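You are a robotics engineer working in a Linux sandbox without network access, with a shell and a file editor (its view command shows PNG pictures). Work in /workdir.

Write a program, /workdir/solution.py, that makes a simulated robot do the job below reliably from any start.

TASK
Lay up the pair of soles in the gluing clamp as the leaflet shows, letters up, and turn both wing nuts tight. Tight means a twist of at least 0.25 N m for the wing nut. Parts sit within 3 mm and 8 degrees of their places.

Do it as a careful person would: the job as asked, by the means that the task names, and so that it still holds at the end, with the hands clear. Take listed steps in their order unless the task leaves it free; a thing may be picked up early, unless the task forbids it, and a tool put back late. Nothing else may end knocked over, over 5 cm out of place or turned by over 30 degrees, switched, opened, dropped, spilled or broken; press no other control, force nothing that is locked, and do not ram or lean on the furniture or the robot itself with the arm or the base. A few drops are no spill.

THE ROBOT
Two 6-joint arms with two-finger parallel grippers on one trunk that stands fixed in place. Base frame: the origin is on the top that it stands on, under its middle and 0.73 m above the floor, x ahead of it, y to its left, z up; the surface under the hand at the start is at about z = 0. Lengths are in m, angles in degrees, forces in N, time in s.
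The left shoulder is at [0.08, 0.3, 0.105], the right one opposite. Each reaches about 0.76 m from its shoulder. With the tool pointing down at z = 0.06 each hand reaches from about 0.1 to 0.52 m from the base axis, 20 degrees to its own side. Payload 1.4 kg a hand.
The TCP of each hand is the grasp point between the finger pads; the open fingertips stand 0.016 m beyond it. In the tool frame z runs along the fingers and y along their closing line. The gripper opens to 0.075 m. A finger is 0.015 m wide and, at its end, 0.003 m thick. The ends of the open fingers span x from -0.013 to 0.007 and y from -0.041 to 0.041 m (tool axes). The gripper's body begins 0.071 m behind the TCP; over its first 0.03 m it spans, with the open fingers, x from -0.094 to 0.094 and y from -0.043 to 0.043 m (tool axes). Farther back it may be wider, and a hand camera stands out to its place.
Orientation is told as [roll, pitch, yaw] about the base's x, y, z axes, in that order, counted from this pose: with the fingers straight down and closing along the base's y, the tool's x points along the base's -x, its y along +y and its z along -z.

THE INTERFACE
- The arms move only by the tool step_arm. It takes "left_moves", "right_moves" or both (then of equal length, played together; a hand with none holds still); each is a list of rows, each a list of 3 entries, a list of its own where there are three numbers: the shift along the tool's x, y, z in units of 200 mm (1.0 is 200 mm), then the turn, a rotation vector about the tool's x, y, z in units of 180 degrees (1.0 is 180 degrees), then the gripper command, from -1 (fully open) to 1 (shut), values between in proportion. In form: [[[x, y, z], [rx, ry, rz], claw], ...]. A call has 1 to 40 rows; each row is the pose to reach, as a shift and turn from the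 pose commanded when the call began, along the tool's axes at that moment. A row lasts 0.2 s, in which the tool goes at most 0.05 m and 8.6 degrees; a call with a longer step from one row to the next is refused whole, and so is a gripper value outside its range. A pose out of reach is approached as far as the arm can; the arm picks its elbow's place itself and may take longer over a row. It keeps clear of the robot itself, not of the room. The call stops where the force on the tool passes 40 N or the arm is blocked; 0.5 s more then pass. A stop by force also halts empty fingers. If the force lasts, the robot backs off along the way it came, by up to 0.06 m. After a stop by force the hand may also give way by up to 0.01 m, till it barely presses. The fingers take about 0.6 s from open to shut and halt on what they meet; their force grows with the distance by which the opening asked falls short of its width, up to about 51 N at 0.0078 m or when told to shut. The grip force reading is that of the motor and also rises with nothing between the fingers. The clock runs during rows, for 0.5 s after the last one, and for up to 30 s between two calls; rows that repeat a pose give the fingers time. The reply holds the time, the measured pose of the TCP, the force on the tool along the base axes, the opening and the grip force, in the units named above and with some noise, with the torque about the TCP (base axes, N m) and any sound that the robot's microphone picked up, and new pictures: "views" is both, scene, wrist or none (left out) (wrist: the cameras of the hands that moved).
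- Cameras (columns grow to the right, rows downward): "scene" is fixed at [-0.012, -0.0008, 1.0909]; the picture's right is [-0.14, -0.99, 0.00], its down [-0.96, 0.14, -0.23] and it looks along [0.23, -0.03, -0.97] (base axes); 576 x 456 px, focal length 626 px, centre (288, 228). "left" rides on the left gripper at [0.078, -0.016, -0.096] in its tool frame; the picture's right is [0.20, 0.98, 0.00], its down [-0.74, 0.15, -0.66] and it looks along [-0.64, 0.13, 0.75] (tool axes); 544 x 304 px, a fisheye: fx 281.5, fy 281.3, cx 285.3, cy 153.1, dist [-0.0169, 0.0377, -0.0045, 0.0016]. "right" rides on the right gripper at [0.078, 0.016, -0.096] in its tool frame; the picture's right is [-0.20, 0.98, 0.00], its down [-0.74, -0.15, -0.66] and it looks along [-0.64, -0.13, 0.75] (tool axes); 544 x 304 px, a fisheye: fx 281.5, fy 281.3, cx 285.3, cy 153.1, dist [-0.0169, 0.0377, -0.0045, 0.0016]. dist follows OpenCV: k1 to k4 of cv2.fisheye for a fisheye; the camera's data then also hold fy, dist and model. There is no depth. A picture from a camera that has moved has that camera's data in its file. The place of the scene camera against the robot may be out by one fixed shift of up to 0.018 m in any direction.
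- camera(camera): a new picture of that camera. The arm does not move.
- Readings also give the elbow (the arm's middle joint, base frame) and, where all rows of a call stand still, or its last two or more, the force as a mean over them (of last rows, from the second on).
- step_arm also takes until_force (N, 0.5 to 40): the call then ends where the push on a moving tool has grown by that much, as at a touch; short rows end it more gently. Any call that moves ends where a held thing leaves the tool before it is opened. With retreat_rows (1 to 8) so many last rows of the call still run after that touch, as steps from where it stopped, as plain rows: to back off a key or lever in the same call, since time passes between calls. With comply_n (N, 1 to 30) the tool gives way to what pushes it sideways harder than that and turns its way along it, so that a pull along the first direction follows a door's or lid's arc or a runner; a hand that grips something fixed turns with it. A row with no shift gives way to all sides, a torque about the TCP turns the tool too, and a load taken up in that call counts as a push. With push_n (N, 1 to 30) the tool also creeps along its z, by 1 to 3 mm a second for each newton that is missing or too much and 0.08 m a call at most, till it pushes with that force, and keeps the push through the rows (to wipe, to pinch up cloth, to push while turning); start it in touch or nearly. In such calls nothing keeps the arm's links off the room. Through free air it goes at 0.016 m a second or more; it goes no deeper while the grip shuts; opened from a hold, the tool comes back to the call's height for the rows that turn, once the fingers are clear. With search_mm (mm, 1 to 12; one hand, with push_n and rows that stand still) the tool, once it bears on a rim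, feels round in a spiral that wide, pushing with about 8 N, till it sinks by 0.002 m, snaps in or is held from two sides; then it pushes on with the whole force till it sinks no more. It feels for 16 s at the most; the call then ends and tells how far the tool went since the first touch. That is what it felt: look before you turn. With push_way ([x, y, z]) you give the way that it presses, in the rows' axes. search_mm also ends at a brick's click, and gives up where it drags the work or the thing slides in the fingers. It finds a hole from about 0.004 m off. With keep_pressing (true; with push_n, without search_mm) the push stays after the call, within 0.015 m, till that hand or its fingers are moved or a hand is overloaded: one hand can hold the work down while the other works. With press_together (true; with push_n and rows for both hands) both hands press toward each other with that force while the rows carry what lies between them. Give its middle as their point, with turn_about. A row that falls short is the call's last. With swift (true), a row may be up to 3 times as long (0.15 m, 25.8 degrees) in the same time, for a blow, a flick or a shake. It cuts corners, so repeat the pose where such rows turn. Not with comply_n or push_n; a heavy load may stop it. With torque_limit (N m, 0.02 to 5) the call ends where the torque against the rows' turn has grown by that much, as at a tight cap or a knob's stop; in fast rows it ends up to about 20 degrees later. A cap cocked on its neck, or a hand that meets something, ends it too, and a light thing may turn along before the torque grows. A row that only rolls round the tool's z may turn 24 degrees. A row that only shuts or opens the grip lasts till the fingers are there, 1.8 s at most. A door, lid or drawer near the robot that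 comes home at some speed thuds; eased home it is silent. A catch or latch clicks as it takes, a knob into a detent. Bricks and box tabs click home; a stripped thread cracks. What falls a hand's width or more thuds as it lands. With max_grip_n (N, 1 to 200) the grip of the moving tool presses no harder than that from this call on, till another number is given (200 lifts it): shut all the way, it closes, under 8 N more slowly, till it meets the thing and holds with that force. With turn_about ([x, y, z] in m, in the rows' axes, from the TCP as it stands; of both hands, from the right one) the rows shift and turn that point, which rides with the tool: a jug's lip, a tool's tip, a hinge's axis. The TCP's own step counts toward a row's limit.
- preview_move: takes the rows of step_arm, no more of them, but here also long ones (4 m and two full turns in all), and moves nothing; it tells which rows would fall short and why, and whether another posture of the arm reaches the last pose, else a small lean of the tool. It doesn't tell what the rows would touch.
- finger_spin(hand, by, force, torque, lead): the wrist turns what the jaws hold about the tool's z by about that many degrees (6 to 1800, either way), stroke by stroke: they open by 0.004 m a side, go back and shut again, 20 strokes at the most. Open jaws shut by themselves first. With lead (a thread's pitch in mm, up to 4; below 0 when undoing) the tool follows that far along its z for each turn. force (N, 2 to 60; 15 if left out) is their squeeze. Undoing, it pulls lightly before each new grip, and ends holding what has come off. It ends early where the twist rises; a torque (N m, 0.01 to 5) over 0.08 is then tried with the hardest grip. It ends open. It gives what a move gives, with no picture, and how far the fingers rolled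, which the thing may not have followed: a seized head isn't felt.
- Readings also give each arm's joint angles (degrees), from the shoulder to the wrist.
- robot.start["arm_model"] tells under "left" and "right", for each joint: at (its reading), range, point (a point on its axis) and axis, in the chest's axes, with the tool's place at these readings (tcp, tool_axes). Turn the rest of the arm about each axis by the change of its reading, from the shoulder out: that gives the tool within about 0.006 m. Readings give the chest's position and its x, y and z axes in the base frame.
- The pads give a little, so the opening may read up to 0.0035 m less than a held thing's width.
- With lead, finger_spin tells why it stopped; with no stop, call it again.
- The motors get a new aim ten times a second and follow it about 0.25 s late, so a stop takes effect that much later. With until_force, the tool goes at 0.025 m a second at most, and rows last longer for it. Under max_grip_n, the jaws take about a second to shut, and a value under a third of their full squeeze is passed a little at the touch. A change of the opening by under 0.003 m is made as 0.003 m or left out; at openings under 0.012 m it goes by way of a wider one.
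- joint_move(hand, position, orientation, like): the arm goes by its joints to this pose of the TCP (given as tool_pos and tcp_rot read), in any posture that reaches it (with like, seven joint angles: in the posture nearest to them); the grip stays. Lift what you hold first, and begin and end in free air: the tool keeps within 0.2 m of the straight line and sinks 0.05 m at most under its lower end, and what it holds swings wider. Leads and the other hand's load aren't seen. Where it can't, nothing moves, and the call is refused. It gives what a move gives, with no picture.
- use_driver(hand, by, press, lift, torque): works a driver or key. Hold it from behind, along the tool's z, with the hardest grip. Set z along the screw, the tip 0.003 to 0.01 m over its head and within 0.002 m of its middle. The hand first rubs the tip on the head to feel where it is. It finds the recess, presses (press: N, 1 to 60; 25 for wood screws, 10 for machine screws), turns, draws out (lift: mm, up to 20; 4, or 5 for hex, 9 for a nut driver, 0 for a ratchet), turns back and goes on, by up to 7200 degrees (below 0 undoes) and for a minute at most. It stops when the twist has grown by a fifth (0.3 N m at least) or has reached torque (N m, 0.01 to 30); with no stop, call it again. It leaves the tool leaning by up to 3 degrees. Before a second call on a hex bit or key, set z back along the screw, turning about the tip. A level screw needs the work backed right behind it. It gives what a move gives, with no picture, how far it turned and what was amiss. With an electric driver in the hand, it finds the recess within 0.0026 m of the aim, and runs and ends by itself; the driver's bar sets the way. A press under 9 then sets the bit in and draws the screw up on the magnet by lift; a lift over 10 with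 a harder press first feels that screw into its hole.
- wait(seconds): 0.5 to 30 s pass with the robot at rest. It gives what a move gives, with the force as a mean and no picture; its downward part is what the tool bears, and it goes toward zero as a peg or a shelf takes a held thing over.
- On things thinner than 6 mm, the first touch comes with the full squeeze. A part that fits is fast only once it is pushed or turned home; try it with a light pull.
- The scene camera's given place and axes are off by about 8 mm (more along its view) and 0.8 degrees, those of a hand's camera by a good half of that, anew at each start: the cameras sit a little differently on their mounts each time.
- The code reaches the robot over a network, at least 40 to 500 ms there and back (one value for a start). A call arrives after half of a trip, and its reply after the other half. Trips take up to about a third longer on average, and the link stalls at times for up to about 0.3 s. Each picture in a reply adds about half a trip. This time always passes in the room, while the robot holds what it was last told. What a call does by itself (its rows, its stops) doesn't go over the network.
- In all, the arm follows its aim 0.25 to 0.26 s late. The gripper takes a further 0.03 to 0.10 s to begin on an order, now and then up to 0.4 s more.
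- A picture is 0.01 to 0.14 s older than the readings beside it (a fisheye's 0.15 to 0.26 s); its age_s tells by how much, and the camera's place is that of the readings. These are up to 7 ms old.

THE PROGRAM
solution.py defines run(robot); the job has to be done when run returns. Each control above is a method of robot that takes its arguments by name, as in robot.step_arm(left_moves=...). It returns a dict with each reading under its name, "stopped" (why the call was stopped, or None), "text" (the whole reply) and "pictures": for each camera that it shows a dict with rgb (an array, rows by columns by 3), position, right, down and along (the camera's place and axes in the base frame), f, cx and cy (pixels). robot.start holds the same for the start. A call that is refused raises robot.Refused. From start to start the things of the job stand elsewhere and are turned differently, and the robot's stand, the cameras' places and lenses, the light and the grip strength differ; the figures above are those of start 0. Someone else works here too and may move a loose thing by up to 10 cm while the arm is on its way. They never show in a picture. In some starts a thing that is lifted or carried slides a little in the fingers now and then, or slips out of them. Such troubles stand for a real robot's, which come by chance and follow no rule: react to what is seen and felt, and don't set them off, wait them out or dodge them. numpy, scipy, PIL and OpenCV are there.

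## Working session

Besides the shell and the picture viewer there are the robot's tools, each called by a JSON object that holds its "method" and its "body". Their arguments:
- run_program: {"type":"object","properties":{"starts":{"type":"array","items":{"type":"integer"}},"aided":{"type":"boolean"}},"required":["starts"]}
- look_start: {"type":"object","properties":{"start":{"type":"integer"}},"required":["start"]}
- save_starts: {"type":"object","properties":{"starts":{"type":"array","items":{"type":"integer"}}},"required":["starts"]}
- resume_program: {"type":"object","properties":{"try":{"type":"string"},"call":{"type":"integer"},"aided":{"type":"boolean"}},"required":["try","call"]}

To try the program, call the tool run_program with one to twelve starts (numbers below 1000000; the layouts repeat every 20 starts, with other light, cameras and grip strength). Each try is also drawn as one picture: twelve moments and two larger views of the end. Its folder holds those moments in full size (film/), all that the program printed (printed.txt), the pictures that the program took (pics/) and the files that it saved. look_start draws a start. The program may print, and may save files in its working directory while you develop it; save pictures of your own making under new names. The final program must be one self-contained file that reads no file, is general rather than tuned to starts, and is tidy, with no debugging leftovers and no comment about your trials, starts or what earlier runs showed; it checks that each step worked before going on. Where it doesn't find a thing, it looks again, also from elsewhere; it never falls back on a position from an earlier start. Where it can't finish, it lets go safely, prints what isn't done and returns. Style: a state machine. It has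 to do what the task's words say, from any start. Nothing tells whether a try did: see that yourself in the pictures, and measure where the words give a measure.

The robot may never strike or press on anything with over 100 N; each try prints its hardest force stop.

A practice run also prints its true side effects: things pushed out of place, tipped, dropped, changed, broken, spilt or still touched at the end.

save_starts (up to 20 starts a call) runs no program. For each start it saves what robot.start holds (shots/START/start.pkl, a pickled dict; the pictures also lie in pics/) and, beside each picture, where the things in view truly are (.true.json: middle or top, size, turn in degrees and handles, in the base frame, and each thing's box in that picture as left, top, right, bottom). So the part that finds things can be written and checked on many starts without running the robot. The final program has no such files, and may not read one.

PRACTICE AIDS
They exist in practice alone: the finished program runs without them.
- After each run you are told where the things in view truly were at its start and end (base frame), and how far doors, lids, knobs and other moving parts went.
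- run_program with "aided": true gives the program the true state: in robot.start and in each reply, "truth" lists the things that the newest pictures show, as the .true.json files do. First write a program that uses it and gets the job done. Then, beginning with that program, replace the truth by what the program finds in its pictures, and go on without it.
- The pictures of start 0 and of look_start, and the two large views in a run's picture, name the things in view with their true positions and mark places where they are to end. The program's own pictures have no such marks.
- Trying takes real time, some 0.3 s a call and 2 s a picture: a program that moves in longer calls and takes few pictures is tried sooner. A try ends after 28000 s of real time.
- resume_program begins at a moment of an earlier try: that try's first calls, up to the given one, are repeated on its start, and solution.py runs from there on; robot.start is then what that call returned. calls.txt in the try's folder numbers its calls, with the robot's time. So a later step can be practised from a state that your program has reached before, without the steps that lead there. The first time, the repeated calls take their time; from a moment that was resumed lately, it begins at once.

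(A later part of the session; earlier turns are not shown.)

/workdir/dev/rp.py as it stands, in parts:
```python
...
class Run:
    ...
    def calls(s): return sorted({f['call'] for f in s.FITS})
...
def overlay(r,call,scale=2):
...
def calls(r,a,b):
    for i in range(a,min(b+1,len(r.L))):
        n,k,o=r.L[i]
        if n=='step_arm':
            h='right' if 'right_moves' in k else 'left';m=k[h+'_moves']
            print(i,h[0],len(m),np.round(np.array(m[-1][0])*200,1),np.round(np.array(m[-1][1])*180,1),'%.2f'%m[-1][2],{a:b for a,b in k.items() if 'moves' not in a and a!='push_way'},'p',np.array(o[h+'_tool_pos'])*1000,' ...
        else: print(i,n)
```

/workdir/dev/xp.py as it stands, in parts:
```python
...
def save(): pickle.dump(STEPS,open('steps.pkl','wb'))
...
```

```bash
cd /workdir; sed -n 315,382p src/g_job.py; cat src/e_plan.py
```

```text
    def plan(self):
        """Decide on the next carry of the part."""
        self.tries += 1
        if self.tries > self.TRIES:
            return self.give_up
        if not self.part.known:
            note("The", self.part.name, "was not found; looking again")
            return self.survey
        planner = Planner(self.options, self.filter, self.board, self.part)
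        holder = None
        if self.part.parent in self.hands:
            hand, grasp = self.part.parent, self.leg.grasp
            holder = hand, Grasp(inverse(self.part.local), grasp.width, 0, self.leg.final, grasp.tipping)
        legs = planner.plan(self.part.pose, self.seat.goals(self.bed), self.seat.entry(self.bed), holder)
        if legs is None:
            note("No way found to carry the", self.part.name)
            return self.give_up if holder else self.survey
        self.leg = legs[0]
        return self.carry if holder else self.approach

    def approach(self):
        """Bring the open hand over the part and find the part exactly."""
        hand, grasp, part = self.leg.hand, self.leg.grasp, self.part
        planned = part.pose
        hand.claw = grasp.opening + 12 * MM
        if not self.go(hand, self.hover(hand, planned @ grasp.pose, 0.055), self.floor(hand, planned)):
            grasp.cost += 4
            self.park(hand)
            return self.plan
        view = self.look(hand)
        if not self.measure_resting(view, part):
            local, part.local = part.local, None
            view.fix(self.board)
            if not self.find([view], [part]):
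                part.local = local
                return self.search
        change = between(planned, part.pose)
        if length(change[:3]) > 8 * MM or length(change[3:]) > 7:
            return self.plan
        return self.grip

    def floor(self, hand, pose):
        """Long ways lead over the height of the studs, wherever the clamp may have been put meanwhile."""
        return SKY - 12 * MM if length((hand.pose - pose)[:2, 3]) > 0.1 else 0.0

    def grip(self):
        """Close on the part, lift it and see how it sits in the fingers."""
        hand, grasp, part, rig = self.leg.hand, self.leg.grasp, self.part, self.rig
        top = carry(part.pose, part.points)[:, 2].max()
        hand.claw = grasp.opening
        tool = part.pose @ grasp.pose
        rig.move(hand, [above(tool, min(top - carry(tool, (0, 0, TIP))[2] + 7 * MM, Planner.LIFT))], stride=0.012)
        if not self.measure_resting(self.look(hand), part):
            return self.search
        tool = part.pose @ grasp.pose
        rig.move(hand, [above(tool, 5 * MM)], stride=5 * MM)
        rig.reach(hand, tool, 3 * MM)
        if length((hand.pose - tool)[:3, 3]) < 3.5 * MM:
            rig.jaws(hand, 0, GRIP.get(part.kind, 30))
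        if not 0.75 * grasp.width - 1.5 * MM < hand.width < grasp.width + 3.5 * MM:
            note("The fingers did not close well on the", part.name)
            rig.jaws(hand, grasp.opening)
            rig.move(hand, [above(hand.pose, Planner.LIFT)], stride=0.01)
            grasp.cost += 4
            return self.search
        seated = inverse(hand.pose) @ part.pose
        seated[1, 3] += (inverse(grasp.pose) - seated)[1, 3]
# ---------------------------------------------------------------- planning

def furniture(board):
    """The leaflet's easel behind the board, the camera's pole and the feet of the arms."""
    easel = np.array([(0, 0), (0.2, 0), (0.2, 0.275)]) + (BOARD_SIZE[0] / 2 + 5 * MM, 0)
    solids = [(Prism([easel], -0.24, 0.24, "paper", step=1), board.pose @ turn(0, 90))]
    for middle, radius, high in (((0, 0), 0.055, 0.08), ((0, 0), 0.025, 1.0),
                                 ((0.06, 0.3), 0.05, 0.15), ((0.06, -0.3), 0.05, 0.15)):
        solids.append((Prism([circle(radius, middle)], 0, high, "paper"), np.eye(4)))
    return solids


class Relief:
    """How high things stand at each place of the table."""

    CELL, CORNER, CELLS = 2 * MM, np.array([-0.1, -0.8]), np.array([450, 800])

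    def __init__(self, solids):
        heights, far = np.zeros(self.CELLS, np.float32), 50.0
        for prism, pose in solids:
            corners = carry(pose, list(itertools.product(*prism.box.T)))
            low, high = self.cells(corners.min(0)), self.cells(corners.max(0)) + 1
            cells = np.mgrid[low[0]:high[0], low[1]:high[1]].reshape(2, -1).T
            eye = np.r_[corners.mean(0)[:2], far]
            rays = np.c_[cells * self.CELL + self.CORNER, np.zeros(len(cells))] - eye
            near, reach, _ = prism.hit(carry(inverse(pose), eye), rays @ pose[:3, :3])
            met = tuple(cells[near].T)
            heights[met] = np.maximum(heights[met], far * (1 - reach))
        self.maps = {0: heights}

    def cells(self, points):
        return np.clip(((points[..., :2] - self.CORNER) / self.CELL + 0.5).astype(int), 0, self.CELLS - 1)

    def under(self, points, margin=0.0):
        """The greatest height within a margin round each point."""
        radius = int(round(margin / self.CELL))
        if radius not in self.maps:
            disc = cv2.getStructuringElement(cv2.MORPH_ELLIPSE, (2 * radius + 1,) * 2)
            self.maps[radius] = cv2.dilate(self.maps[0], disc)
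        cells = self.cells(points)
        return self.maps[radius][cells[..., 0], cells[..., 1]]

    def gap(self, poses, points, margin):
        """For each pose, how far the points that it carries stay above everything."""
        points = carry_all(poses, points)
        return (points[..., 2] - self.under(points, margin)).min(1)


def gripper_points(opening, step):
    """Points on the fingers, the gripper's body, its camera and the wrist, in the tool frame."""
    finger = np.vstack([np.linspace(a, b, int(length(b - a) / step) + 2) for piece in FINGER_PIECES
                        for a, b in itertools.combinations(FINGER[piece], 2)])
    first = np.unique(np.round(finger / step * 1.5), axis=0, return_index=True)[1]
    finger = np.vstack([FINGER, finger[first]]) + [0, opening / 2, 0]
    body = np.mgrid[-0.094:0.094:13j, -0.043:0.043:7j, -0.071:-0.071:1j].reshape(3, -1).T
    upper = np.vstack([np.mgrid[-0.094:0.108:4j, -0.045:0.045:2j, -0.09:-0.13:2j].reshape(3, -1).T,
                       np.mgrid[-0.09:0:2j, -0.045:0.045:2j, -0.18:-0.23:2j].reshape(3, -1).T])
    return np.vstack([finger, finger * [1, -1, 1], body, upper])


class Grasp:
    """The tool's pose in a part's frame, the width that it meets and how awkward it is.

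    A final grasp will do for the clamp; a tipping one takes a lying nut to stand it up.
    """

    def __init__(self, pose, width, cost, final=True, tipping=False):
        self.pose, self.width, self.cost, self.final, self.tipping = pose, width, cost, final, tipping
        self.opening = width + 10 * MM


def pinch(x, y, height, yaw, pitch):
    """The tool from above, with the lowest corner of its fingertips at a height."""
    return tool_at((x, y, height + 6 * MM * abs(np.sin(pitch * RAD))), yaw, pitch) @ shift(z=-TIP)


def grasps(part):
    flips, pitches = (0, 180), (0, -10, 10, -20, 20, -30, 30)
    if part.kind == "washer":
        return [Grasp(pinch(0, 0, 2 * MM, yaw, pitch), 22 * MM, abs(pitch) / 8)
                for yaw in range(0, 360, 30) for pitch in pitches]
    if part.kind == "bar":
        return [Grasp(pinch(x, 0, 2 * MM, yaw, pitch), 20 * MM, abs(pitch) / 8 + abs(x) * 100, final=x == 0)
                for x in (0, -35 * MM, 35 * MM) for yaw in flips for pitch in pitches]
    if part.kind == "nut":
        hub = [Grasp(pinch(0, 0, 2.5 * MM, yaw, pitch), 2 * HUB_RADIUS, abs(pitch) / 8, final=pitch == 0)
               for yaw in flips for pitch in pitches]
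        ends = [Grasp(shift(z=HUB_TOP / 2) @ turn(0, angle) @ pinch(0, 0, 0, yaw, pitch) @ shift(x=MM), 12 * MM,
                      abs(pitch) / 8, final=False, tipping=True)
                for angle in (-90, 90) for yaw in flips for pitch in (0, -15, 15)]
        return hub + ends
    height, width, places = 2 * MM, 51 * MM, ((-30, 2.6, 4.8), (-24, 3.1, 4.8), (-18, 3.6, 4))
    if part.kind == "pad":
        height, width, places = 3 * MM, 55 * MM, ((-30, 1.5, 2), (-24, 1.5, 2), (-15, 1.3, 1))
    return [Grasp(pinch(x * MM, y * MM * part.side, height, yaw + slant * part.side, pitch), width,
                  pitch ** 2 / 40 + abs(x + 24) / 12 + yaw / 180)
            for x, y, slant in places for yaw in flips for pitch in pitches]


class Leg:
    """One carry: which hand takes the part how, where it lets go, and how the part then rests."""

    def __init__(self, hand, grasp, target, rest=None):
        self.hand, self.grasp, self.target = hand, grasp, target
        self.final = rest is None
        self.rest = target if self.final else rest


class Planner:
    """Finds the fewest and easiest carries that bring a part to one of its goal poses."""

    LEG, SPARE, LIFT = 12.0, 2.5, 20 * MM

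    def __init__(self, options, estimate, board, part):
        self.options, self.filter, self.board, self.part = list(options), estimate, board, part
        self.relief = Relief(estimate.solids([part]))

    def costs(self, poses, moves, margins, step, allowed=True):
        """For each option and pose of the part: the cost of holding it there and through the moves."""
        table, shapes = np.full((len(self.options), len(poses)), np.inf), {}
        for row, (hand, grasp), wanted in zip(table, self.options, np.broadcast_to(allowed, table.shape)):
            if grasp.opening not in shapes:
                shapes[grasp.opening] = gripper_points(grasp.opening, step)
            tools = poses[wanted] @ grasp.pose
            room = np.min([hand.room(tools)] + [hand.room(move @ tools) for move in moves], axis=0)
            able = np.flatnonzero(room > self.SPARE)
            cost = grasp.cost / 2 + 0.4 * np.maximum(9 - room[able], 0)
            for margin, price in margins:
                cost += np.where(self.relief.gap(tools[able], shapes[grasp.opening], margin) < 0.5 * MM, price, 0)
            row[np.flatnonzero(wanted)[able]] = cost
        return table

    def spots(self):
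        """Poses of the part on free, firm places of the board."""
        grid = [BOARD_SIZE[axis] * np.linspace(-0.44, 0.44, count) for axis, count in enumerate((13, 31))]
        places = list(itertools.product(*grid)) + [(BATTEN_X.mean(), y) for y in BATTEN_Y]
        turns = np.array([turn(2, yaw) for yaw in range(0, 360, 30)])
        poses = (np.array([self.board.pose @ shift(*place) for place in places])[:, None] @ turns).reshape(-1, 4, 4)
        ground, things = Relief(self.board.solids()), Relief(self.filter.solids([self.part, self.board]))
        feet = [(x * np.ptp(BATTEN_X) / 2, y * 6 * MM, 0) for x in (1, -1) for y in (1, -1)]
        bridged = (ground.under(carry_all(poses, feet)).min(1) > BOARD_Z + 3 * MM) & (np.ptp(self.part.points) > 0.1)
        points = carry_all(poses, self.part.points)
        poses[:, 2, 3] = ground.under(points, 8 * MM).max(1)
        around = points + 0.1 * (points - poses[:, None, :3, 3])
        firm = bridged | (ground.under(around).min(1) > np.maximum(poses[:, 2, 3] - MM, BOARD_Z / 2))
        return poses[firm & (things.under(points, 14 * MM).max(1) == 0)]

    def plan(self, pose, goals, entry, holder=None):
        """The legs from a pose to a goal, or None; `entry` lists the moves needed at the goal.

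        With a holder, a pair of hand and grasp, the part is already in that hand.
        """
        tight, lift = [(0, np.inf), (2 * MM, 8), (4 * MM, 1.5), (8 * MM, 1)], [shift(z=self.LIFT)]
        if holder is None:
            first = self.costs(pose[None], lift, tight, 4 * MM)[:, 0]
        else:
            first = np.r_[0, np.full(len(self.options), np.inf)]
            self.options.insert(0, holder)
        final, tipping = np.array([(grasp.final, grasp.tipping) for _, grasp in self.options]).T[..., None]
        last = self.costs(goals, entry, tight, 4 * MM, final)
        total = first + last.min(1)
        row = total.argmin()
        best, least = [Leg(*self.options[row], goals[last[row].argmin()])], total[row]
        rests = self.spots() if least > self.LEG else []
        if len(rests):
            loose = [(10 * MM, np.inf)]
            take = self.costs(rests, lift, loose, 14 * MM, ~tipping)
            put, releases = take.copy(), np.tile(np.eye(4), (len(take), 1, 1))
            for row in np.flatnonzero(tipping[:, 0] & np.isfinite(first)):
                releases[row] = tipped(self.options[row][1])
                only = np.arange(len(take))[:, None] == row
                put[row] = self.costs(rests @ releases[row], lift, loose, 14 * MM, only)[row]
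            detour = 6 * (length(rests[:, :3, 3] - pose[:3, 3]) + length(rests[:, :3, 3] - goals[0, :3, 3]))
            trail, reached = [], first
            for _ in range(3):
                arrive = reached[:, None] + put + detour + self.LEG
                onward = arrive.min(0) + take
                trail.append((arrive.argmin(0), onward.argmin(1)))
                reached = onward.min(1)
                total = reached + last.min(1)
                row = total.argmin()
                if total[row] < least:
                    best, least = [Leg(*self.options[row], goals[last[row].argmin()])], total[row]
                    for carriers, spots in trail[::-1]:
                        rest, row = rests[spots[row]], carriers[spots[row]]
                        best.insert(0, Leg(*self.options[row], rest @ releases[row], rest))
        return best if np.isfinite(least) else None


def tipped(grasp):
    """A nut that is held by its ends, leaning on the rim farthest from the hand, a little above the ground."""
    way = unit(grasp.pose[:2, 2])
    rim = shift(*HUB_RADIUS * way)
    return above(nudged(rim, np.r_[0, 0, 0, -30 * way[1], 30 * way[0], 0]) @ inverse(rim), 5 * MM)


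def within_reach(hand, pose, points, relief, margin, floor):
    """The pose, leant outward as far as the reach needs and raised to keep its gap above things."""
    bearing = unit(hand.posture(pose)[:2])
    leans = np.array([nudged(pose, np.r_[0, 0, 0, lean * bearing[1], -lean * bearing[0], 0])
                      for lean in np.arange(0, 50, 2.0)])
    lowest = carry_all(leans, points)[..., 2].min(1)
    leans[:, 2, 3] += np.maximum(np.maximum(8 * MM - relief.gap(leans, points, margin), floor - lowest), 0)
    able = np.flatnonzero(hand.room(leans) > 1.5)
    return leans[able[0]] if len(able) else None


def route(hand, start, end, points, relief, floor=0.0):
    """Poses that lead up from the start, across above everything and down to the end, or None.

    The way across may draw the arm in, where that lets it stay lower.
    """
    def across(tuck):
        ends = [hand.posture(start), hand.posture(end)]
        inner = [np.r_[posture[:2] - tuck * unit(posture[:2]), posture[2:]] for posture in ends]
        stops = [ends[0], *inner, ends[1]] if tuck else ends
        return np.array([hand.posed(posture) for first, last in zip(stops, stops[1:]) for posture in np.linspace(
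            first, last, int(max(length((last - first)[:2]) / 0.02, np.abs(last - first)[3:].max() / 7)) + 2)])

    ways = [(tuck, across(tuck)) for tuck in (0, 0.04, 0.09)]
    for margin in (24 * MM, 12 * MM, 6 * MM):
        found = []
        for tuck, way in ways:
            rise = np.maximum(12 * MM - relief.gap(way, points, margin), floor - carry_all(way, points)[..., 2].min(1))
            height = (way[:, 2, 3] + np.maximum(rise, 0)).max()
            up, down = ([above(pose, z - pose[2, 3]) for z in np.arange(pose[2, 3] + 0.015, height, 0.015)]
                        for pose in (start, end))
            level = [above(pose, height - pose[2, 3]) for pose in way]
            poses = [pose if hand.room(pose) > 1.5 else within_reach(hand, pose, points, relief, margin, 0)
                     for pose in up + level + down[::-1]]
            if all(pose is not None for pose in poses):
                found.append((height + 0.7 * tuck, poses + [end]))
        if found:
            return min(found, key=lambda entry: entry[0])[1]
    return None
```

```bash
cd /workdir; cat src/d_find.py; sed -n 1,140p src/a_shapes.py
```

```text
# ---------------------------------------------------------------- finding things

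def likeness(pixels, colour, variation):
    return np.exp(-(misfit(pixels, np.asarray(colour, np.float32), variation) / 5.5) ** 2)


def evidence(view, colour, solids, screens):
    """How much each pixel speaks for or against a thing of this colour, and its weight.

    A pixel that the known solids explain counts little, and one on a screen not at all.
    Also returns places where the thing may be, with their odds.
    """
    image, camera, size = view.image, view.camera, tuple(view.size)
    grid = np.mgrid[1.5:size[1]:4, 1.5:size[0]:4][::-1].transpose(1, 2, 0)
    rays = view.rays(camera, grid.reshape(-1, 2))
    solids = screens + solids
    found, walls, ranges = cast(solids, camera[:3, 3], rays)

    def enlarged(values, spread=1):
        values = cv2.dilate(np.float32(values).reshape(grid.shape[:2]), np.ones((spread, spread)))
        return cv2.resize(values, size)

    shade, variation = COLOURS[colour]
    wanted = np.maximum(likeness(image, shade, variation), 0.75 * likeness(image, np.multiply(shade, 0.6), variation))
    some = wanted > 0.1
    explained = np.zeros(some.sum())
    looks, which = np.unique(np.c_[face_colours(solids)][2 * found + walls], axis=0, return_inverse=True)
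    for index, look in enumerate(looks):
        region = enlarged(which == index, 3)[some]
        explained = np.maximum(explained, region * likeness(image[some], look[:3], look[3]))
    wanted[some] *= 1 - 0.8 * explained
    speaks = 2 * wanted - 1
    hidden = enlarged((found >= 0) & (found < len(screens)), 3)
    weight = view.clear() * (1 - hidden) * enlarged(np.minimum(0.25 / ranges, 1.3) ** 4)
    odds = pick_up(np.float32(np.maximum(speaks, 0) * weight), grid).ravel() * ranges ** 2 * (ranges < 0.5)
    places = camera[:3, 3] + rays * ranges[:, None]
    return np.float32(np.dstack([speaks * weight, weight])), places[odds > 0], odds[odds > 0]


class Finder:
    """Looks for a body by its colour and outline in several views at once."""

    ZONE = np.array([(0.05, -0.72), (0.6, 0.72)])

    def __init__(self, estimate, views, colour, screens=()):
        self.filter, self.random, self.views = estimate, estimate.random, views
        solids = estimate.solids(screens)[len(estimate.furniture):]
        screens = estimate.furniture + [solid for body in screens for solid in body.solids()]
        self.maps, places, odds = zip(*(evidence(view, colour, solids, screens) for view in views))
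        self.cameras = [view.camera for view in views]
        self.places = np.vstack(places)[:, :2]
        self.odds = np.concatenate(odds) * ((self.places > self.ZONE[0]) & (self.places < self.ZONE[1])).all(1)
        self.relief = Relief(estimate.solids([hand.held for hand in estimate.hands]))

    def middle(self):
        """The pose of the smallest oblong round all that has the colour, or None."""
        places = self.places[self.odds > 0.004]
        if len(places) < 500:
            return None
        turns = [turn(2, yaw) for yaw in np.arange(-30, 30, 0.5)]
        boxes = np.array([np.percentile(places @ pose[:2, :2], (0.1, 99.9), axis=0) for pose in turns])
        best = np.ptp(boxes, axis=1).prod(1).argmin()
        return turns[best] @ shift(*boxes[best].mean(0))

    def ranked(self, body, pose):
        """The views that show the body at this pose, the best first."""
        points = carry(pose, body.points)
        shown = np.array([pick_up(clues, view.project(camera, points))[:, 1].mean()
                          for view, camera, clues in zip(self.views, self.cameras, self.maps)])
        return [self.views[index] for index in np.argsort(-shown) if shown[index] > 0.2 * shown.max()]

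    @staticmethod
    def probes(body):
        """Points inside and outside the body's outline, on its lower and its upper face."""
        size = np.ptp(body.points)
        gap, rings = 1.5 * MM + 0.008 * size, []
        for prism in body.prisms[:3 if body.kind == "nut" else 1]:
            rim, ways = spread(prism.rings[0], 4 * MM + 0.05 * size * (size > 0.1))
            kept = slice(0, None, 1 + len(rim) // 60)
            rim, out = rim[kept], gap * ways[kept, ::-1] * [1, -1]
            far = np.arange(len(rim))[:, None] % 3 == 0
            inner, outer = np.where(far, 0.3 * rim.mean(0) + 0.7 * rim, rim - out), rim + out + 2 * far * out
            rings.append([carry(prism.place, np.c_[ring, np.full(len(rim), z)])
                          for ring in (inner, outer) for z in (prism.low, prism.high)])
        return np.concatenate(rings, axis=1)

    def scores(self, poses, probes):
        """Up to 1: how well the inside shows the colour, and the outside does not."""
        points = carry_all(poses, probes.reshape(-1, 3)).astype(np.float32)
        total = np.zeros(points.shape[:2] + (2,), np.float32)
        for view, camera, clues in zip(self.views, self.cameras, self.maps):
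            near = length(poses[:, :2, 3] - carry(camera, (0, 0, 0.2))[:2]) < 0.2 + np.ptp(probes) / 2
            if near.any():
                total[near] += pick_up(clues, view.project(np.float32(camera), points[near]))
        speaks = (total[..., 0] / (total[..., 1] + 0.1)).reshape(len(poses), 4, -1)
        return (speaks[:, :2].mean(1) - speaks[:, 2:].min(1)).mean(1) / 2

    def candidates(self, body, lean=0.0):
        """Distinct pairs of score and pose, the best first, from random draws that climb."""
        probes, size, rests = self.probes(body), np.ptp(body.points), np.array(resting(body.kind))
        draws, climbers, children = (2500, 24, 20) if size > 0.1 else (6000, 72, 14)

        def judged(spots, rest):
            poses = np.tile(np.eye(4), (len(spots), 1, 1))
            poses[:, :3, :3] = Rotation.from_euler("zxy", spots[:, 2:], degrees=True).as_matrix()
            poses[:, :2, 3] = spots[:, :2]
            poses = poses @ rests[rest]
            poses[:, 2, 3] -= self.relief.gap(poses, body.points, 0)
            return self.scores(poses, probes), poses

        if self.odds.sum() == 0:
            return []
        cells = np.unique(np.round(self.places / (size / 2)) @ [1, 1000], return_inverse=True)[1]
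        odds = self.odds / np.sqrt(np.bincount(cells, self.odds)[cells] + 1e-9)
        rest, yaws = self.random.integers(len(rests), size=draws), self.random.uniform(0, 360, draws)
        spots = np.c_[self.random.choice(self.places, draws, p=odds / odds.sum()), yaws,
                      self.random.normal(0, lean, (draws, 2))]
        offsets = 0.7 * carry_all(rests[rest], self.random.choice(body.points, (draws, 1)))[:, 0]
        spots[:, :2] -= Rotation.from_euler("z", yaws, degrees=True).apply(offsets)[:, :2]
        order = np.argsort(-judged(spots, rest)[0])[:1500]
        crowd = np.tril(length(spots[order, None, :2] - spots[order, :2]) < 0.03).sum(1)
        best = order[np.argsort(crowd > 7, kind="stable")[:climbers]]
        spots, rest = spots[best], rest[best]
        for scale in 0.72 ** np.arange(9):
            steps = self.random.normal(0, scale, (climbers, children, 5)) * (np.arange(children) > 0)[:, None]
            tried = (spots[:, None] + steps * [*[3 * MM + 0.04 * size] * 2, 10 if size > 0.1 else 30, lean, lean])
            scores, poses = judged(tried.reshape(-1, 5), rest.repeat(children))
            best = scores.reshape(climbers, -1).argmax(1) + children * np.arange(climbers)
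            spots = tried.reshape(-1, 5)[best]
        found = []
        for index in best[np.argsort(-scores[best])]:
            if all(apart(body, poses[index], pose) for _, pose in found):
                found.append((scores[index], poses[index]))
        return found

    def support(self, body, parent, pose, lean):
        """Put the body at a pose and fit it to the best views; returns the share of edges that fit."""
        fits = []
        self.filter.put(body, parent, pose, doubt(2.5, 0.3 + lean, 0.2 + lean, 3 if np.ptp(body.points) > 0.1 else 10))
        for view in self.ranked(body, pose)[:3]:
            self.filter.loosen(body, doubt(1.5, 0.2, 0.1, 0.5))
            view.edges = None
            self.filter.observe(view, [body], 0.35)
            fits += [] if view.edges is None else list(view.edges.fits)
            if len(fits) > 20 and np.mean(fits) < 0.35:
                break
        return sum(fits) / (len(fits) + 5)

    def settle(self, bodies, parent, lean, scout):
        """Of the scout's candidates for these bodies, place the one that the views support best."""
        start, best = self.filter.state(), (0.0, None, None)
        found = [(score, body, pose) for body in {body.side: body for body in bodies}.values()
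                 for score, pose in scout.candidates(body, lean)[:24 if body.kind == "nut" else 5]]
        twins = [twin.pose for twin in self.filter.bodies if twin.known and twin.kind == bodies[0].kind]
        for score, body, pose in sorted(found, key=lambda entry: -entry[0]):
            if score > max(0.15, best[0] - 0.9) and all(length((pose - twin)[:2, 3]) > 18 * MM for twin in twins):
                share = self.support(body, parent, pose, lean or 5 * (tilt(pose) > 30))
                if share > 0.6 and share + score > best[0]:
                    best = share + score, body, self.filter.state()
                self.filter.restore(start)
        if best[1] is not None:
            self.filter.restore(best[2])
        return best[1]


def apart(body, first, second):
    """Whether a body takes up clearly different room in two poses."""
    ours, theirs = carry(first, body.points[::3]), carry(second, body.points)
    return length(ours[:, None] - theirs).min(1).max() > 5 * MM


"""Lay up a pair of soles in the gluing clamp and tighten both wing nuts.

The hand cameras see everything. Known shapes of the parts are matched to the
pictures, and one Kalman filter keeps the parts' poses together with the
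errors of the arms and of the camera mounts. A state machine takes the parts
in the leaflet's order and checks each step before it goes on.
Lengths are in metres and angles in degrees.
"""
import itertools

import cv2
import numpy as np
from scipy.interpolate import CubicSpline
from scipy.ndimage import gaussian_filter1d
from scipy.spatial.transform import Rotation

MM = 1e-3
RAD = np.pi / 180


# ---------------------------------------------------------------- frames

def turn(axis, degrees):
    """A 4 x 4 turn about axis 0, 1 or 2."""
    i, j = (axis + 1) % 3, (axis + 2) % 3
    pose = np.eye(4)
    pose[i, i] = pose[j, j] = np.cos(degrees * RAD)
    pose[j, i] = np.sin(degrees * RAD)
    pose[i, j] = -pose[j, i]
    return pose


def shift(x=0.0, y=0.0, z=0.0):
    pose = np.eye(4)
    pose[:3, 3] = x, y, z
    return pose


def flat(x, y, z, yaw):
    return shift(x, y, z) @ turn(2, yaw)


def above(pose, height):
    return shift(z=height) @ pose


def inverse(pose):
    back = np.eye(4)
    back[:3, :3] = pose[:3, :3].T
    back[:3, 3] = -pose[:3, :3].T @ pose[:3, 3]
    return back


def carry(pose, points):
    return np.asarray(points) @ pose[:3, :3].T + pose[:3, 3]


def carry_all(poses, points):
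    """The same points in each of many frames."""
    return points @ poses[:, :3, :3].transpose(0, 2, 1) + poses[:, None, :3, 3]


def nudged(pose, step):
    """The pose shifted by step[:3] and turned about its origin by step[3:]."""
    moved = shift(*(pose[:3, 3] + step[:3]))
    moved[:3, :3] = cv2.Rodrigues(np.asarray(step[3:], float) * RAD)[0] @ pose[:3, :3]
    return moved


def between(start, end):
    """The step with which nudged() takes start to end."""
    spin = Rotation.from_matrix(end[:3, :3] @ start[:3, :3].T).as_rotvec(degrees=True)
    return np.r_[end[:3, 3] - start[:3, 3], spin]


def heading(pose):
    return np.arctan2(pose[1, 0], pose[0, 0]) / RAD


def tilt(pose):
    return np.arccos(np.clip(pose[2, 2], -1, 1)) / RAD


def wrap(degrees, period=360):
    return (degrees + period / 2) % period - period / 2


def dot(first, second):
    return np.einsum("...i,...i->...", first, second)


def length(vectors):
    return np.sqrt(dot(vectors, vectors))


def unit(vectors):
    return vectors / (length(vectors)[..., None] + 1e-12)


def twists(axes, point):
    """World twists of shifts along the axes and of turns about them at a point."""
    columns = np.zeros((6, 6))
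    columns[:3, :3] = axes
    columns[:3, 3:] = np.cross(point, axes.T).T * RAD
    columns[3:, 3:] = axes * RAD
    return columns


# ---------------------------------------------------------------- shapes

# Colour of an upward face and how much its brightness varies.
COLOURS = {
    "mat": ((33, 60, 62), 0.18), "table": ((100, 78, 50), 0.22),
    "steel": ((90, 94, 93), 0.2), "metal": ((85, 87, 85), 0.7),
    "black": ((36, 36, 36), 0.22), "white": ((140, 140, 134), 0.18),
    "pink": ((130, 62, 86), 0.18), "wood": ((118, 90, 53), 0.18),
    "red": ((105, 40, 35), 0.18), "paper": ((130, 130, 125), 0.6),
    "zinc": ((82, 85, 84), 0.35), "mirror": ((38, 58, 60), 0.3),
}

TABLE_Z, BOARD_Z, BATTEN_Z = 0.0, 10 * MM, 17 * MM
BOARD_SIZE = np.array([330, 880]) * MM
PLATE, PIN_TOP, STUD_TOP = 8 * MM, 47 * MM, 78 * MM
STUD_X, SOLE_Y, GROOVE_DEPTH = 42 * MM, 51.8 * MM, 3 * MM
THICKNESS = {"outsole": 8 * MM, "midsole": 10 * MM, "footbed": 8 * MM, "pad": 17 * MM,
             "bar": 10 * MM, "washer": 8 * MM}
FOAM = ("midsole", "footbed")
PINS = np.array([(77, 19.5), (61, 78), (-77, 33.5), (-77, 73.5)]) * MM
LEFT_SOLE = np.array([
    (82.9, -16.1), (82.5, -7.3), (79.3, 1.1), (74.5, 8.6), (68.7, 15.4), (61.9, 21.2),
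    (54.2, 25.8), (46.0, 29.3), (37.4, 31.6), (28.6, 33.0), (19.6, 33.3), (10.7, 32.9),
    (1.8, 31.9), (-7.0, 30.6), (-15.9, 29.3), (-24.8, 28.3), (-33.6, 27.3), (-42.6, 26.7),
    (-51.5, 26.4), (-60.4, 25.3), (-68.9, 22.6), (-76.0, 17.3), (-80.8, 9.8), (-82.5, 1.1),
    (-80.4, -7.6), (-75.1, -14.7), (-67.5, -19.4), (-58.9, -21.5), (-50.0, -21.7), (-41.0, -21.0),
    (-32.2, -19.8), (-23.3, -18.9), (-14.4, -18.7), (-5.5, -19.7), (3.2, -21.7), (11.8, -24.3),
    (20.3, -27.1), (28.8, -29.8), (37.5, -31.9), (46.3, -33.0), (55.3, -33.4), (64.2, -32.6),
    (72.7, -29.9), (79.5, -24.3),
]) * MM
WING = np.array([(7, 1), (16, 4), (24, 12), (24.5, 19), (21, 23), (15, 22.5), (7, 10)]) * MM
HUB_RADIUS, HUB_TOP, LEAD_IN = 8.5 * MM, 11 * MM, 5.2 * MM
```

```bash
cd /workdir; cat runs/028_start116/printed.txt | head -60; grep -n "" runs/028_start116/trace.txt | awk -F'[][]' '$2>=285 && $2<=400' | cut -c1-200 | head -80
```

```text
[326] The bar did not go down into its place
[379] The bar did not go down into its place
[433] The bar did not go down into its place
[485] The bar did not go down into its place
[540] The bar did not go down into its place
[599] The bar did not go down into its place
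[613] The bar did not go down into its place
[627] The bar did not go down into its place
[641] The bar did not go down into its place
[654] The bar did not go down into its place
[688] The bar did not go down into its place
[702] The bar did not go down into its place
[716] The bar did not go down into its place
[730] The bar did not go down into its place
[749] The bar did not go down into its place
[763] The bar did not go down into its place
[777] The bar did not go down into its place
[791] The bar did not go down into its place
[805] The bar did not go down into its place
[819] The bar did not go down into its place
[825] Not done: toe bar, heel bar, toe washer, heel washer, toe nut, heel nut
184:[326]  fit bed q0.69 n249 d2.3mm 0.4deg
185:[326]  fit bar q0.43 n54 d0.0mm 0.0deg seat(3.8 -2.7 30.3 | yaw -0.1 tilt 0.5)
186:[326]  fit bar q0.44 n54 d0.0mm 0.0deg seat(3.8 -2.7 30.3 | yaw -0.1 tilt 0.5)
187:[326] ## The bar did not go down into its place
188:[327] insert -> plan
189:[327] leg right final grasp (0.7 -0.0 17.1 | yaw 0.0 tilt 0.2) to (342.0 -116.4 58.4 | yaw 90.1 tilt 0.2)
190:[329]  fit bed q0.73 n259 d1.4mm 0.2deg
191:[329]  fit bar q0.44 n54 d0.0mm 0.0deg seat(2.3 -1.7 40.5 | yaw -0.2 tilt 0.3)
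192:[329]  fit bar q0.43 n53 d0.0mm 0.0deg seat(2.3 -1.7 40.5 | yaw -0.2 tilt 0.3)
193:[331]  fit bed q0.77 n256 d0.7mm 0.1deg
194:[331]  fit bar q0.44 n55 d0.0mm 0.0deg seat(0.3 0.5 36.6 | yaw 0.0 tilt 0.5)
195:[331]  fit bar q0.45 n55 d0.2mm 0.1deg seat(0.3 0.7 36.4 | yaw 0.0 tilt 0.5)
196:[379]  fit bed q0.81 n248 d2.1mm 0.3deg
197:[379]  fit bar q0.45 n55 d0.0mm 0.0deg seat(4.2 -1.9 29.9 | yaw 0.1 tilt 0.4)
198:[379]  fit bar q0.42 n53 d0.0mm 0.0deg seat(4.2 -1.9 29.9 | yaw 0.2 tilt 0.4)
199:[379] ## The bar did not go down into its place
200:[380] insert -> plan
201:[380] leg right final grasp (0.7 -0.2 17.3 | yaw 0.0 tilt 0.1) to (341.5 -116.7 58.4 | yaw 90.0 tilt 0.2)
202:[382]  fit bed q0.71 n247 d1.6mm 0.2deg
203:[382]  fit bar q0.42 n52 d0.0mm 0.0deg seat(2.4 -0.6 39.9 | yaw 0.2 tilt 0.3)
204:[382]  fit bar q0.42 n53 d0.0mm 0.0deg seat(2.4 -0.6 39.9 | yaw 0.2 tilt 0.3)
205:[384]  fit bed q0.79 n248 d0.4mm 0.1deg
206:[384]  fit bar q0.45 n55 d0.0mm 0.0deg seat(-0.7 1.1 37.2 | yaw 0.1 tilt 0.6)
207:[384]  fit bar q0.45 n55 d0.0mm 0.0deg seat(-0.7 1.1 37.2 | yaw 0.1 tilt 0.6)
```

```bash
cd /workdir; export OMP_NUM_THREADS=1 OPENBLAS_NUM_THREADS=1; cd dev; python3 -c "
from rp import *
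r=Run('028_start116')
calls(r,300,345)
" | cut -c1-220
```

```text
300 r 2 [ 0.1 -0.   1.8] [ 0.  -0.1 -0. ] 1.00 {} p [ 337.8 -119.8  105.2] F [2.3, 2.8, 8.7] T [0.1, 0.06, -0.03] w 0.0194 60.0 
301 r 7 [ 4.1  2.  -4.3] [-0.1 -0.  -0. ] 1.00 {} p [ 335.4 -123.8  105.9] F [2.5, 5.0, 1.8] T [0.07, -0.01, -0.02] w 0.0194 60.1 
302 r 2 [ 0.1 -0.2  0.6] [0.2 0.2 0.1] 1.00 {} p [ 335.2 -123.4  105.7] F [-1.6, -0.1, 1.0] T [0.17, 0.03, -0.02] w 0.0194 59.6 
303 r 2 [ 0.2 -0.2  1.3] [0.2 0.1 0. ] 1.00 {} p [ 335.3 -123.4  105.4] F [2.3, 2.7, 4.5] T [0.08, 0.08, -0.02] w 0.0194 59.9 
304 r 2 [ 0.2 -0.2  1.8] [0.  0.1 0.1] 1.00 {} p [ 335.5 -123.7  104.9] F [0.3, 1.2, 7.4] T [0.17, 0.01, 0.0] w 0.0194 59.6 
305 r 8 [-7.8  0.2 -4.7] [-0.   0.2  0.1] 1.00 {} p [ 336.4 -116.2  106.3] F [1.2, 0.5, -1.2] T [0.09, 0.06, 0.01] w 0.0194 60.5 
306 r 2 [-0.   0.1  0.9] [ 0.  -0.1 -0. ] 1.00 {} p [ 336.2 -115.8  106.1] F [3.7, 3.4, 3.6] T [0.09, 0.05, 0.01] w 0.0194 60.4 
307 r 2 [0.1 0.1 1.4] [ 0.  -0.1 -0. ] 1.00 {} p [ 336.8 -116.4  105.9] F [4.4, 2.6, 6.3] T [0.09, 0.07, 0.01] w 0.0194 59.4 
308 r 7 [ 5.9  2.2 -3.3] [-0.  -0.1 -0. ] 1.00 {} p [ 334.2 -122.1  106.5] F [1.5, 2.4, -2.1] T [0.05, 0.04, -0.02] w 0.0194 59.6 
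309 r 2 [-0.   0.1  0.8] [ 0.1 -0.1 -0.1] 1.00 {} p [ 334.3 -122.1  106.1] F [2.5, 3.2, 2.0] T [0.07, 0.08, -0.05] w 0.0194 60.1 
310 r 2 [-0.   0.1  1.4] [ 0.  -0.1 -0.1] 1.00 {} p [ 334.3 -122.2  106.1] F [1.6, 3.2, 2.9] T [0.08, 0.07, -0.04] w 0.0194 60.2 
311 r 2 [-0.1  0.1  1.9] [ 0.  -0.1 -0.1] 1.00 {} p [ 334.2 -122.6  105.6] F [2.2, 4.2, 4.8] T [0.07, -0.02, -0.03] w 0.0194 59.4 
312 r 2 [-0.2  0.   2.2] [-0.1  0.1  0.1] 1.00 {} p [ 334.1 -122.4  105.2] F [4.2, 3.4, 9.2] T [0.12, 0.05, 0.01] w 0.0194 60.1 
313 r 7 [-0.3 -3.8 -5.2] [-0.2  0.2  0.1] 1.00 {} p [ 337.4 -120.8  106.5] F [-0.5, 0.5, -1.6] T [0.07, 0.01, 0.0] w 0.0194 60.3 
314 r 2 [ 0.5 -0.3  0.6] [ 0.1 -0.1  0.1] 1.00 {} p [ 337.7 -121.5  106.2] F [2.5, 2.6, 1.4] T [0.04, 0.02, -0.02] w 0.0194 60.4 
315 r 2 [ 0.1 -0.1  1.4] [ 0.  0. -0.] 1.00 {} p [ 337.6 -121.5  105.8] F [1.9, 3.2, 5.5] T [0.1, 0.02, 0.0] w 0.0194 60.2 
316 r 2 [ 0.1 -0.1  1.8] [-0.   0.1 -0. ] 1.00 {} p [ 337.4 -121.7  105.6] F [1.7, 4.2, 7.7] T [0.12, 0.03, -0.07] w 0.0194 60.2 
317 r 7 [-3.7  4.  -4.4] [-0.   0.1 -0. ] 1.00 {} p [ 333.9 -118.5  106.8] F [0.1, 0.6, -2.5] T [0.07, 0.04, 0.01] w 0.0194 59.8 
318 r 2 [-0.1 -0.1  1.1] [ 0.1 -0.   0.1] 1.00 {} p [ 333.6 -118.1  106. ] F [2.3, 1.1, 0.0] T [0.09, 0.1, 0.04] w 0.0194 59.8 
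319 r 2 [-0.  -0.2  1.3] [ 0.1 -0.   0.1] 1.00 {} p [ 334.  -118.6  105.7] F [2.9, 2.7, 5.4] T [0.09, 0.04, 0.05] w 0.0194 60.3 
320 r 2 [-0.2 -0.   1.7] [ 0.  -0.   0.1] 1.00 {} p [ 334.1 -118.8  105.3] F [-0.4, -0.4, 4.7] T [0.09, 0.05, 0.05] w 0.0194 60.4 
321 r 2 [-0.2 -0.   2.1] [-0.1 -0.  -0. ] 1.00 {} p [ 334.2 -119.2  105. ] F [3.3, 3.9, 11.4] T [0.12, 0.05, 0.03] w 0.0194 59.8 
322 r 7 [-0.7 -3.7 -5.4] [-0.2 -0.2  0. ] 1.00 {} p [ 338.  -118.6  106.5] F [-0.4, -0.4, -1.5] T [0.03, 0.01, -0.02] w 0.0194 59.6 
323 r 2 [-0.2 -0.   0.7] [ 0.1  0.  -0.1] 1.00 {} p [ 337.6 -118.2  106.1] F [2.4, 2.5, 1.3] T [0.09, 0.08, -0.03] w 0.0194 60.1 
324 r 2 [-0.1 -0.1  1.3] [ 0.   0.  -0.1] 1.00 {} p [ 337.8 -117.9  105.6] F [0.7, 0.5, 3.2] T [0.16, 0.03, 0.01] w 0.0194 59.8 
325 r 2 [ 0.  -0.1  1.7] [ 0.1  0.  -0.1] 1.00 {} p [ 337.8 -117.9  105.5] F [3.2, 2.9, 7.6] T [0.1, 0.07, -0.02] w 0.0194 59.6 
326 camera
327 r 3 [-0.   0.3 -8.9] [-0.1 -0.1  0.2] 1.00 {} p [ 337.3 -118.4  109.6] F [-0.9, -1.3, -4.1] T [0.03, -0.01, -0.01] w 0.0194 60.6 
328 r 4 [ 3.3  2.4 -6.1] [ 0.1  0.3 -0.1] 1.00 {} p [ 336.1 -119.2  116.3] F [2.1, 1.7, -1.2] T [0.11, 0.04, 0.05] w 0.0194 60.4 
329 camera
330 r 2 [1.  1.2 3.1] [ 0.1  0.2 -0.2] 1.00 {} p [ 333.6 -120.7  113. ] F [2.5, 2.4, -2.3] T [0.09, 0.04, 0.01] w 0.0194 60.0 
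331 camera
332 r 2 [-0.3 -0.1  2. ] [ 0.1 -0.1 -0.1] 1.00 {} p [ 333.7 -120.9  111.5] F [2.4, 2.5, -1.4] T [0.12, 0.02, -0.02] w 0.0194 60.3 
333 r 4 [-0.1 -0.4  2.1] [ 0.1 -0.   0. ] 1.00 {} p [ 333.7 -120.7  109.4] F [2.0, 1.0, -1.7] T [0.11, 0.05, 0.01] w 0.0194 59.6 
334 r 2 [-0.1 -0.4  2.1] [-0.  -0.1  0. ] 1.00 {} p [ 333.8 -121.   106.7] F [2.3, 2.2, -1.2] T [0.09, 0.04, 0.03] w 0.0194 60.4 
335 r 2 [-0.2 -0.4  1.9] [-0.  -0.1  0. ] 1.00 {} p [ 334.6 -120.9  106.1] F [-0.1, 0.2, -0.3] T [0.05, 0.06, -0.06] w 0.0194 60.4 
336 r 2 [-0.1 -0.1  2.2] [-0. -0. -0.] 1.00 {} p [ 335.  -121.4  105.8] F [3.5, 2.1, 3.9] T [0.1, 0.04, -0.02] w 0.0194 59.6 
337 r 3 [-0.4 -0.   3.1] [-0.1  0.  -0.1] 1.00 {} p [ 334.9 -121.3  105. ] F [1.3, 1.6, 10.6] T [0.15, 0.01, -0.04] w 0.0194 60.4 
338 r 6 [ 1.6  0.1 -5.6] [-0.4  0.  -0.1] 1.00 {} p [ 335.5 -121.8  106.1] F [-2.9, -2.5, -4.6] T [0.08, -0.08, -0.04] w 0.0194 60.0 
339 r 2 [0.4 0.2 0.5] [0.2 0.  0.1] 1.00 {} p [ 335.7 -121.5  106.1] F [-2.3, -1.6, -3.1] T [0.12, 0.01, 0.04] w 0.0194 59.9 
340 r 2 [0.3 0.2 1.7] [ 0.1 -0.   0.1] 1.00 {} p [ 335.6 -120.8  105.7] F [3.6, 3.4, 6.1] T [0.12, 0.01, 0.04] w 0.0194 60.2 
341 r 5 [-3.4  0.3 -3.8] [-0.   0.   0.1] 1.00 {} p [ 334.9 -119.4  108.2] F [1.1, -0.4, -1.4] T [0.08, 0.03, -0.02] w 0.0194 60.7 
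342 r 2 [-0.3 -0.2  1.8] [ 0.  -0.1  0.1] 1.00 {} p [ 334.6 -119.3  106.1] F [1.2, -0.1, -0.8] T [0.09, 0.07, -0.01] w 0.0194 59.9 
343 r 2 [-0.3 -0.3  1.8] [ 0.1 -0.   0. ] 1.00 {} p [ 334.7 -119.1  105.8] F [3.1, 1.9, 3.6] T [0.11, 0.06, 0.04] w 0.0194 60.4 
344 r 2 [-0.2 -0.2  2.2] [0.1 0.  0. ] 1.00 {} p [ 334.9 -119.5  105.4] F [4.3, 3.1, 7.8] T [0.12, 0.06, 0.01] w 0.0194 59.9 
345 r 6 [ 1.6 -0.  -4.9] [ 0.1 -0.1 -0. ] 1.00 {} p [ 335.6 -118.8  106.4] F [2.9, 1.9, -2.2] T [0.08, 0.03, 0.03] w 0.0194 60.2 
```

```bash
cd /workdir; export OMP_NUM_THREADS=1 OPENBLAS_NUM_THREADS=1; sed -n 160,184p runs/028_start116/trace.txt | cut -c1-200; cd dev; python3 -c "
from rp import *
r=Run('028_start116')
cs=[c for c in r.calls() if 255<c<335]
print(cs)
ims=[overlay(r,c,1.5) for c in cs[-7:-1]]
ims=[np.vstack(ims[0::2]),np.vstack(ims[1::2])]
from PIL import Image
Image.fromarray(np.hstack(ims)).save('/workdir/tmp/a.png')
"
```

```text
[249]  fit right pad q0.78 n77 d0.1mm 0.1deg seat(-0.3 -0.2 26.3 | yaw -0.2 tilt 0.3)
[251]  fit bed q0.81 n352 d0.2mm 0.0deg
[251]  fit right pad q0.82 n78 d0.1mm 0.1deg seat(0.8 0.5 21.6 | yaw -0.1 tilt 0.3)
[259]  fit bed q0.76 n353 d0.4mm 0.0deg
[259]  fit right pad q0.79 n73 d0.2mm 0.2deg seat(-0.1 0.4 0.1 | yaw 0.2 tilt 0.1)
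[262]  fit bed q0.83 n360 d1.0mm 0.2deg
[262]  fit right pad q0.93 n72 d0.7mm 0.3deg seat(0.6 -0.1 -0.0 | yaw 0.0 tilt 0.2)
[262] t=441 wall 725
[262] ## Step: toe bar
[262] leg right final grasp (-0.0 0.0 18.0 | yaw 0.0 tilt 0.0) to (341.6 -116.7 58.5 | yaw 89.8 tilt 0.1)
[264]  fit bed q0.70 n258 d2.2mm 0.9deg
[264]  fit bar q0.85 n121 d3.9mm 1.0deg (487.4 -220.9 9.4 | yaw -89.4 tilt 0.3)
[266]  fit bed q0.67 n190 d0.7mm 0.2deg
[266]  fit bar q0.64 n118 d0.3mm 0.0deg (487.5 -221.0 9.3 | yaw -89.6 tilt 0.2)
[266]  fit bar q0.64 n118 d0.3mm 0.0deg (487.5 -221.0 9.3 | yaw -89.6 tilt 0.2)
[271]  fit bar q0.45 n55 d0.1mm 0.3deg (486.0 -222.1 25.7 | yaw -89.8 tilt 0.6)
[271]  fit bar q0.45 n55 d0.1mm 0.4deg (486.0 -222.1 25.6 | yaw -89.8 tilt 0.8)
[271] grip width 19.4 inhand (0.7 -0.0 17.1 | yaw 0.0 tilt 0.2)
[274]  fit bed q0.77 n254 d2.1mm 0.2deg
[274]  fit bar q0.43 n54 d0.0mm 0.0deg seat(2.8 -2.5 41.7 | yaw -0.8 tilt 1.2)
[274]  fit bar q0.44 n54 d0.0mm 0.0deg seat(2.8 -2.5 41.7 | yaw -0.8 tilt 1.2)
[276]  fit bed q0.70 n263 d1.0mm 0.1deg
[276]  fit bar q0.43 n54 d0.0mm 0.0deg seat(2.5 0.7 37.7 | yaw -0.0 tilt 0.6)
[276]  fit bar q0.44 n54 d0.0mm 0.0deg seat(2.5 0.7 37.7 | yaw -0.0 tilt 0.6)
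[326]  fit bed q0.69 n249 d2.3mm 0.4deg
[259, 262, 264, 266, 271, 274, 276, 326, 329, 331]
```

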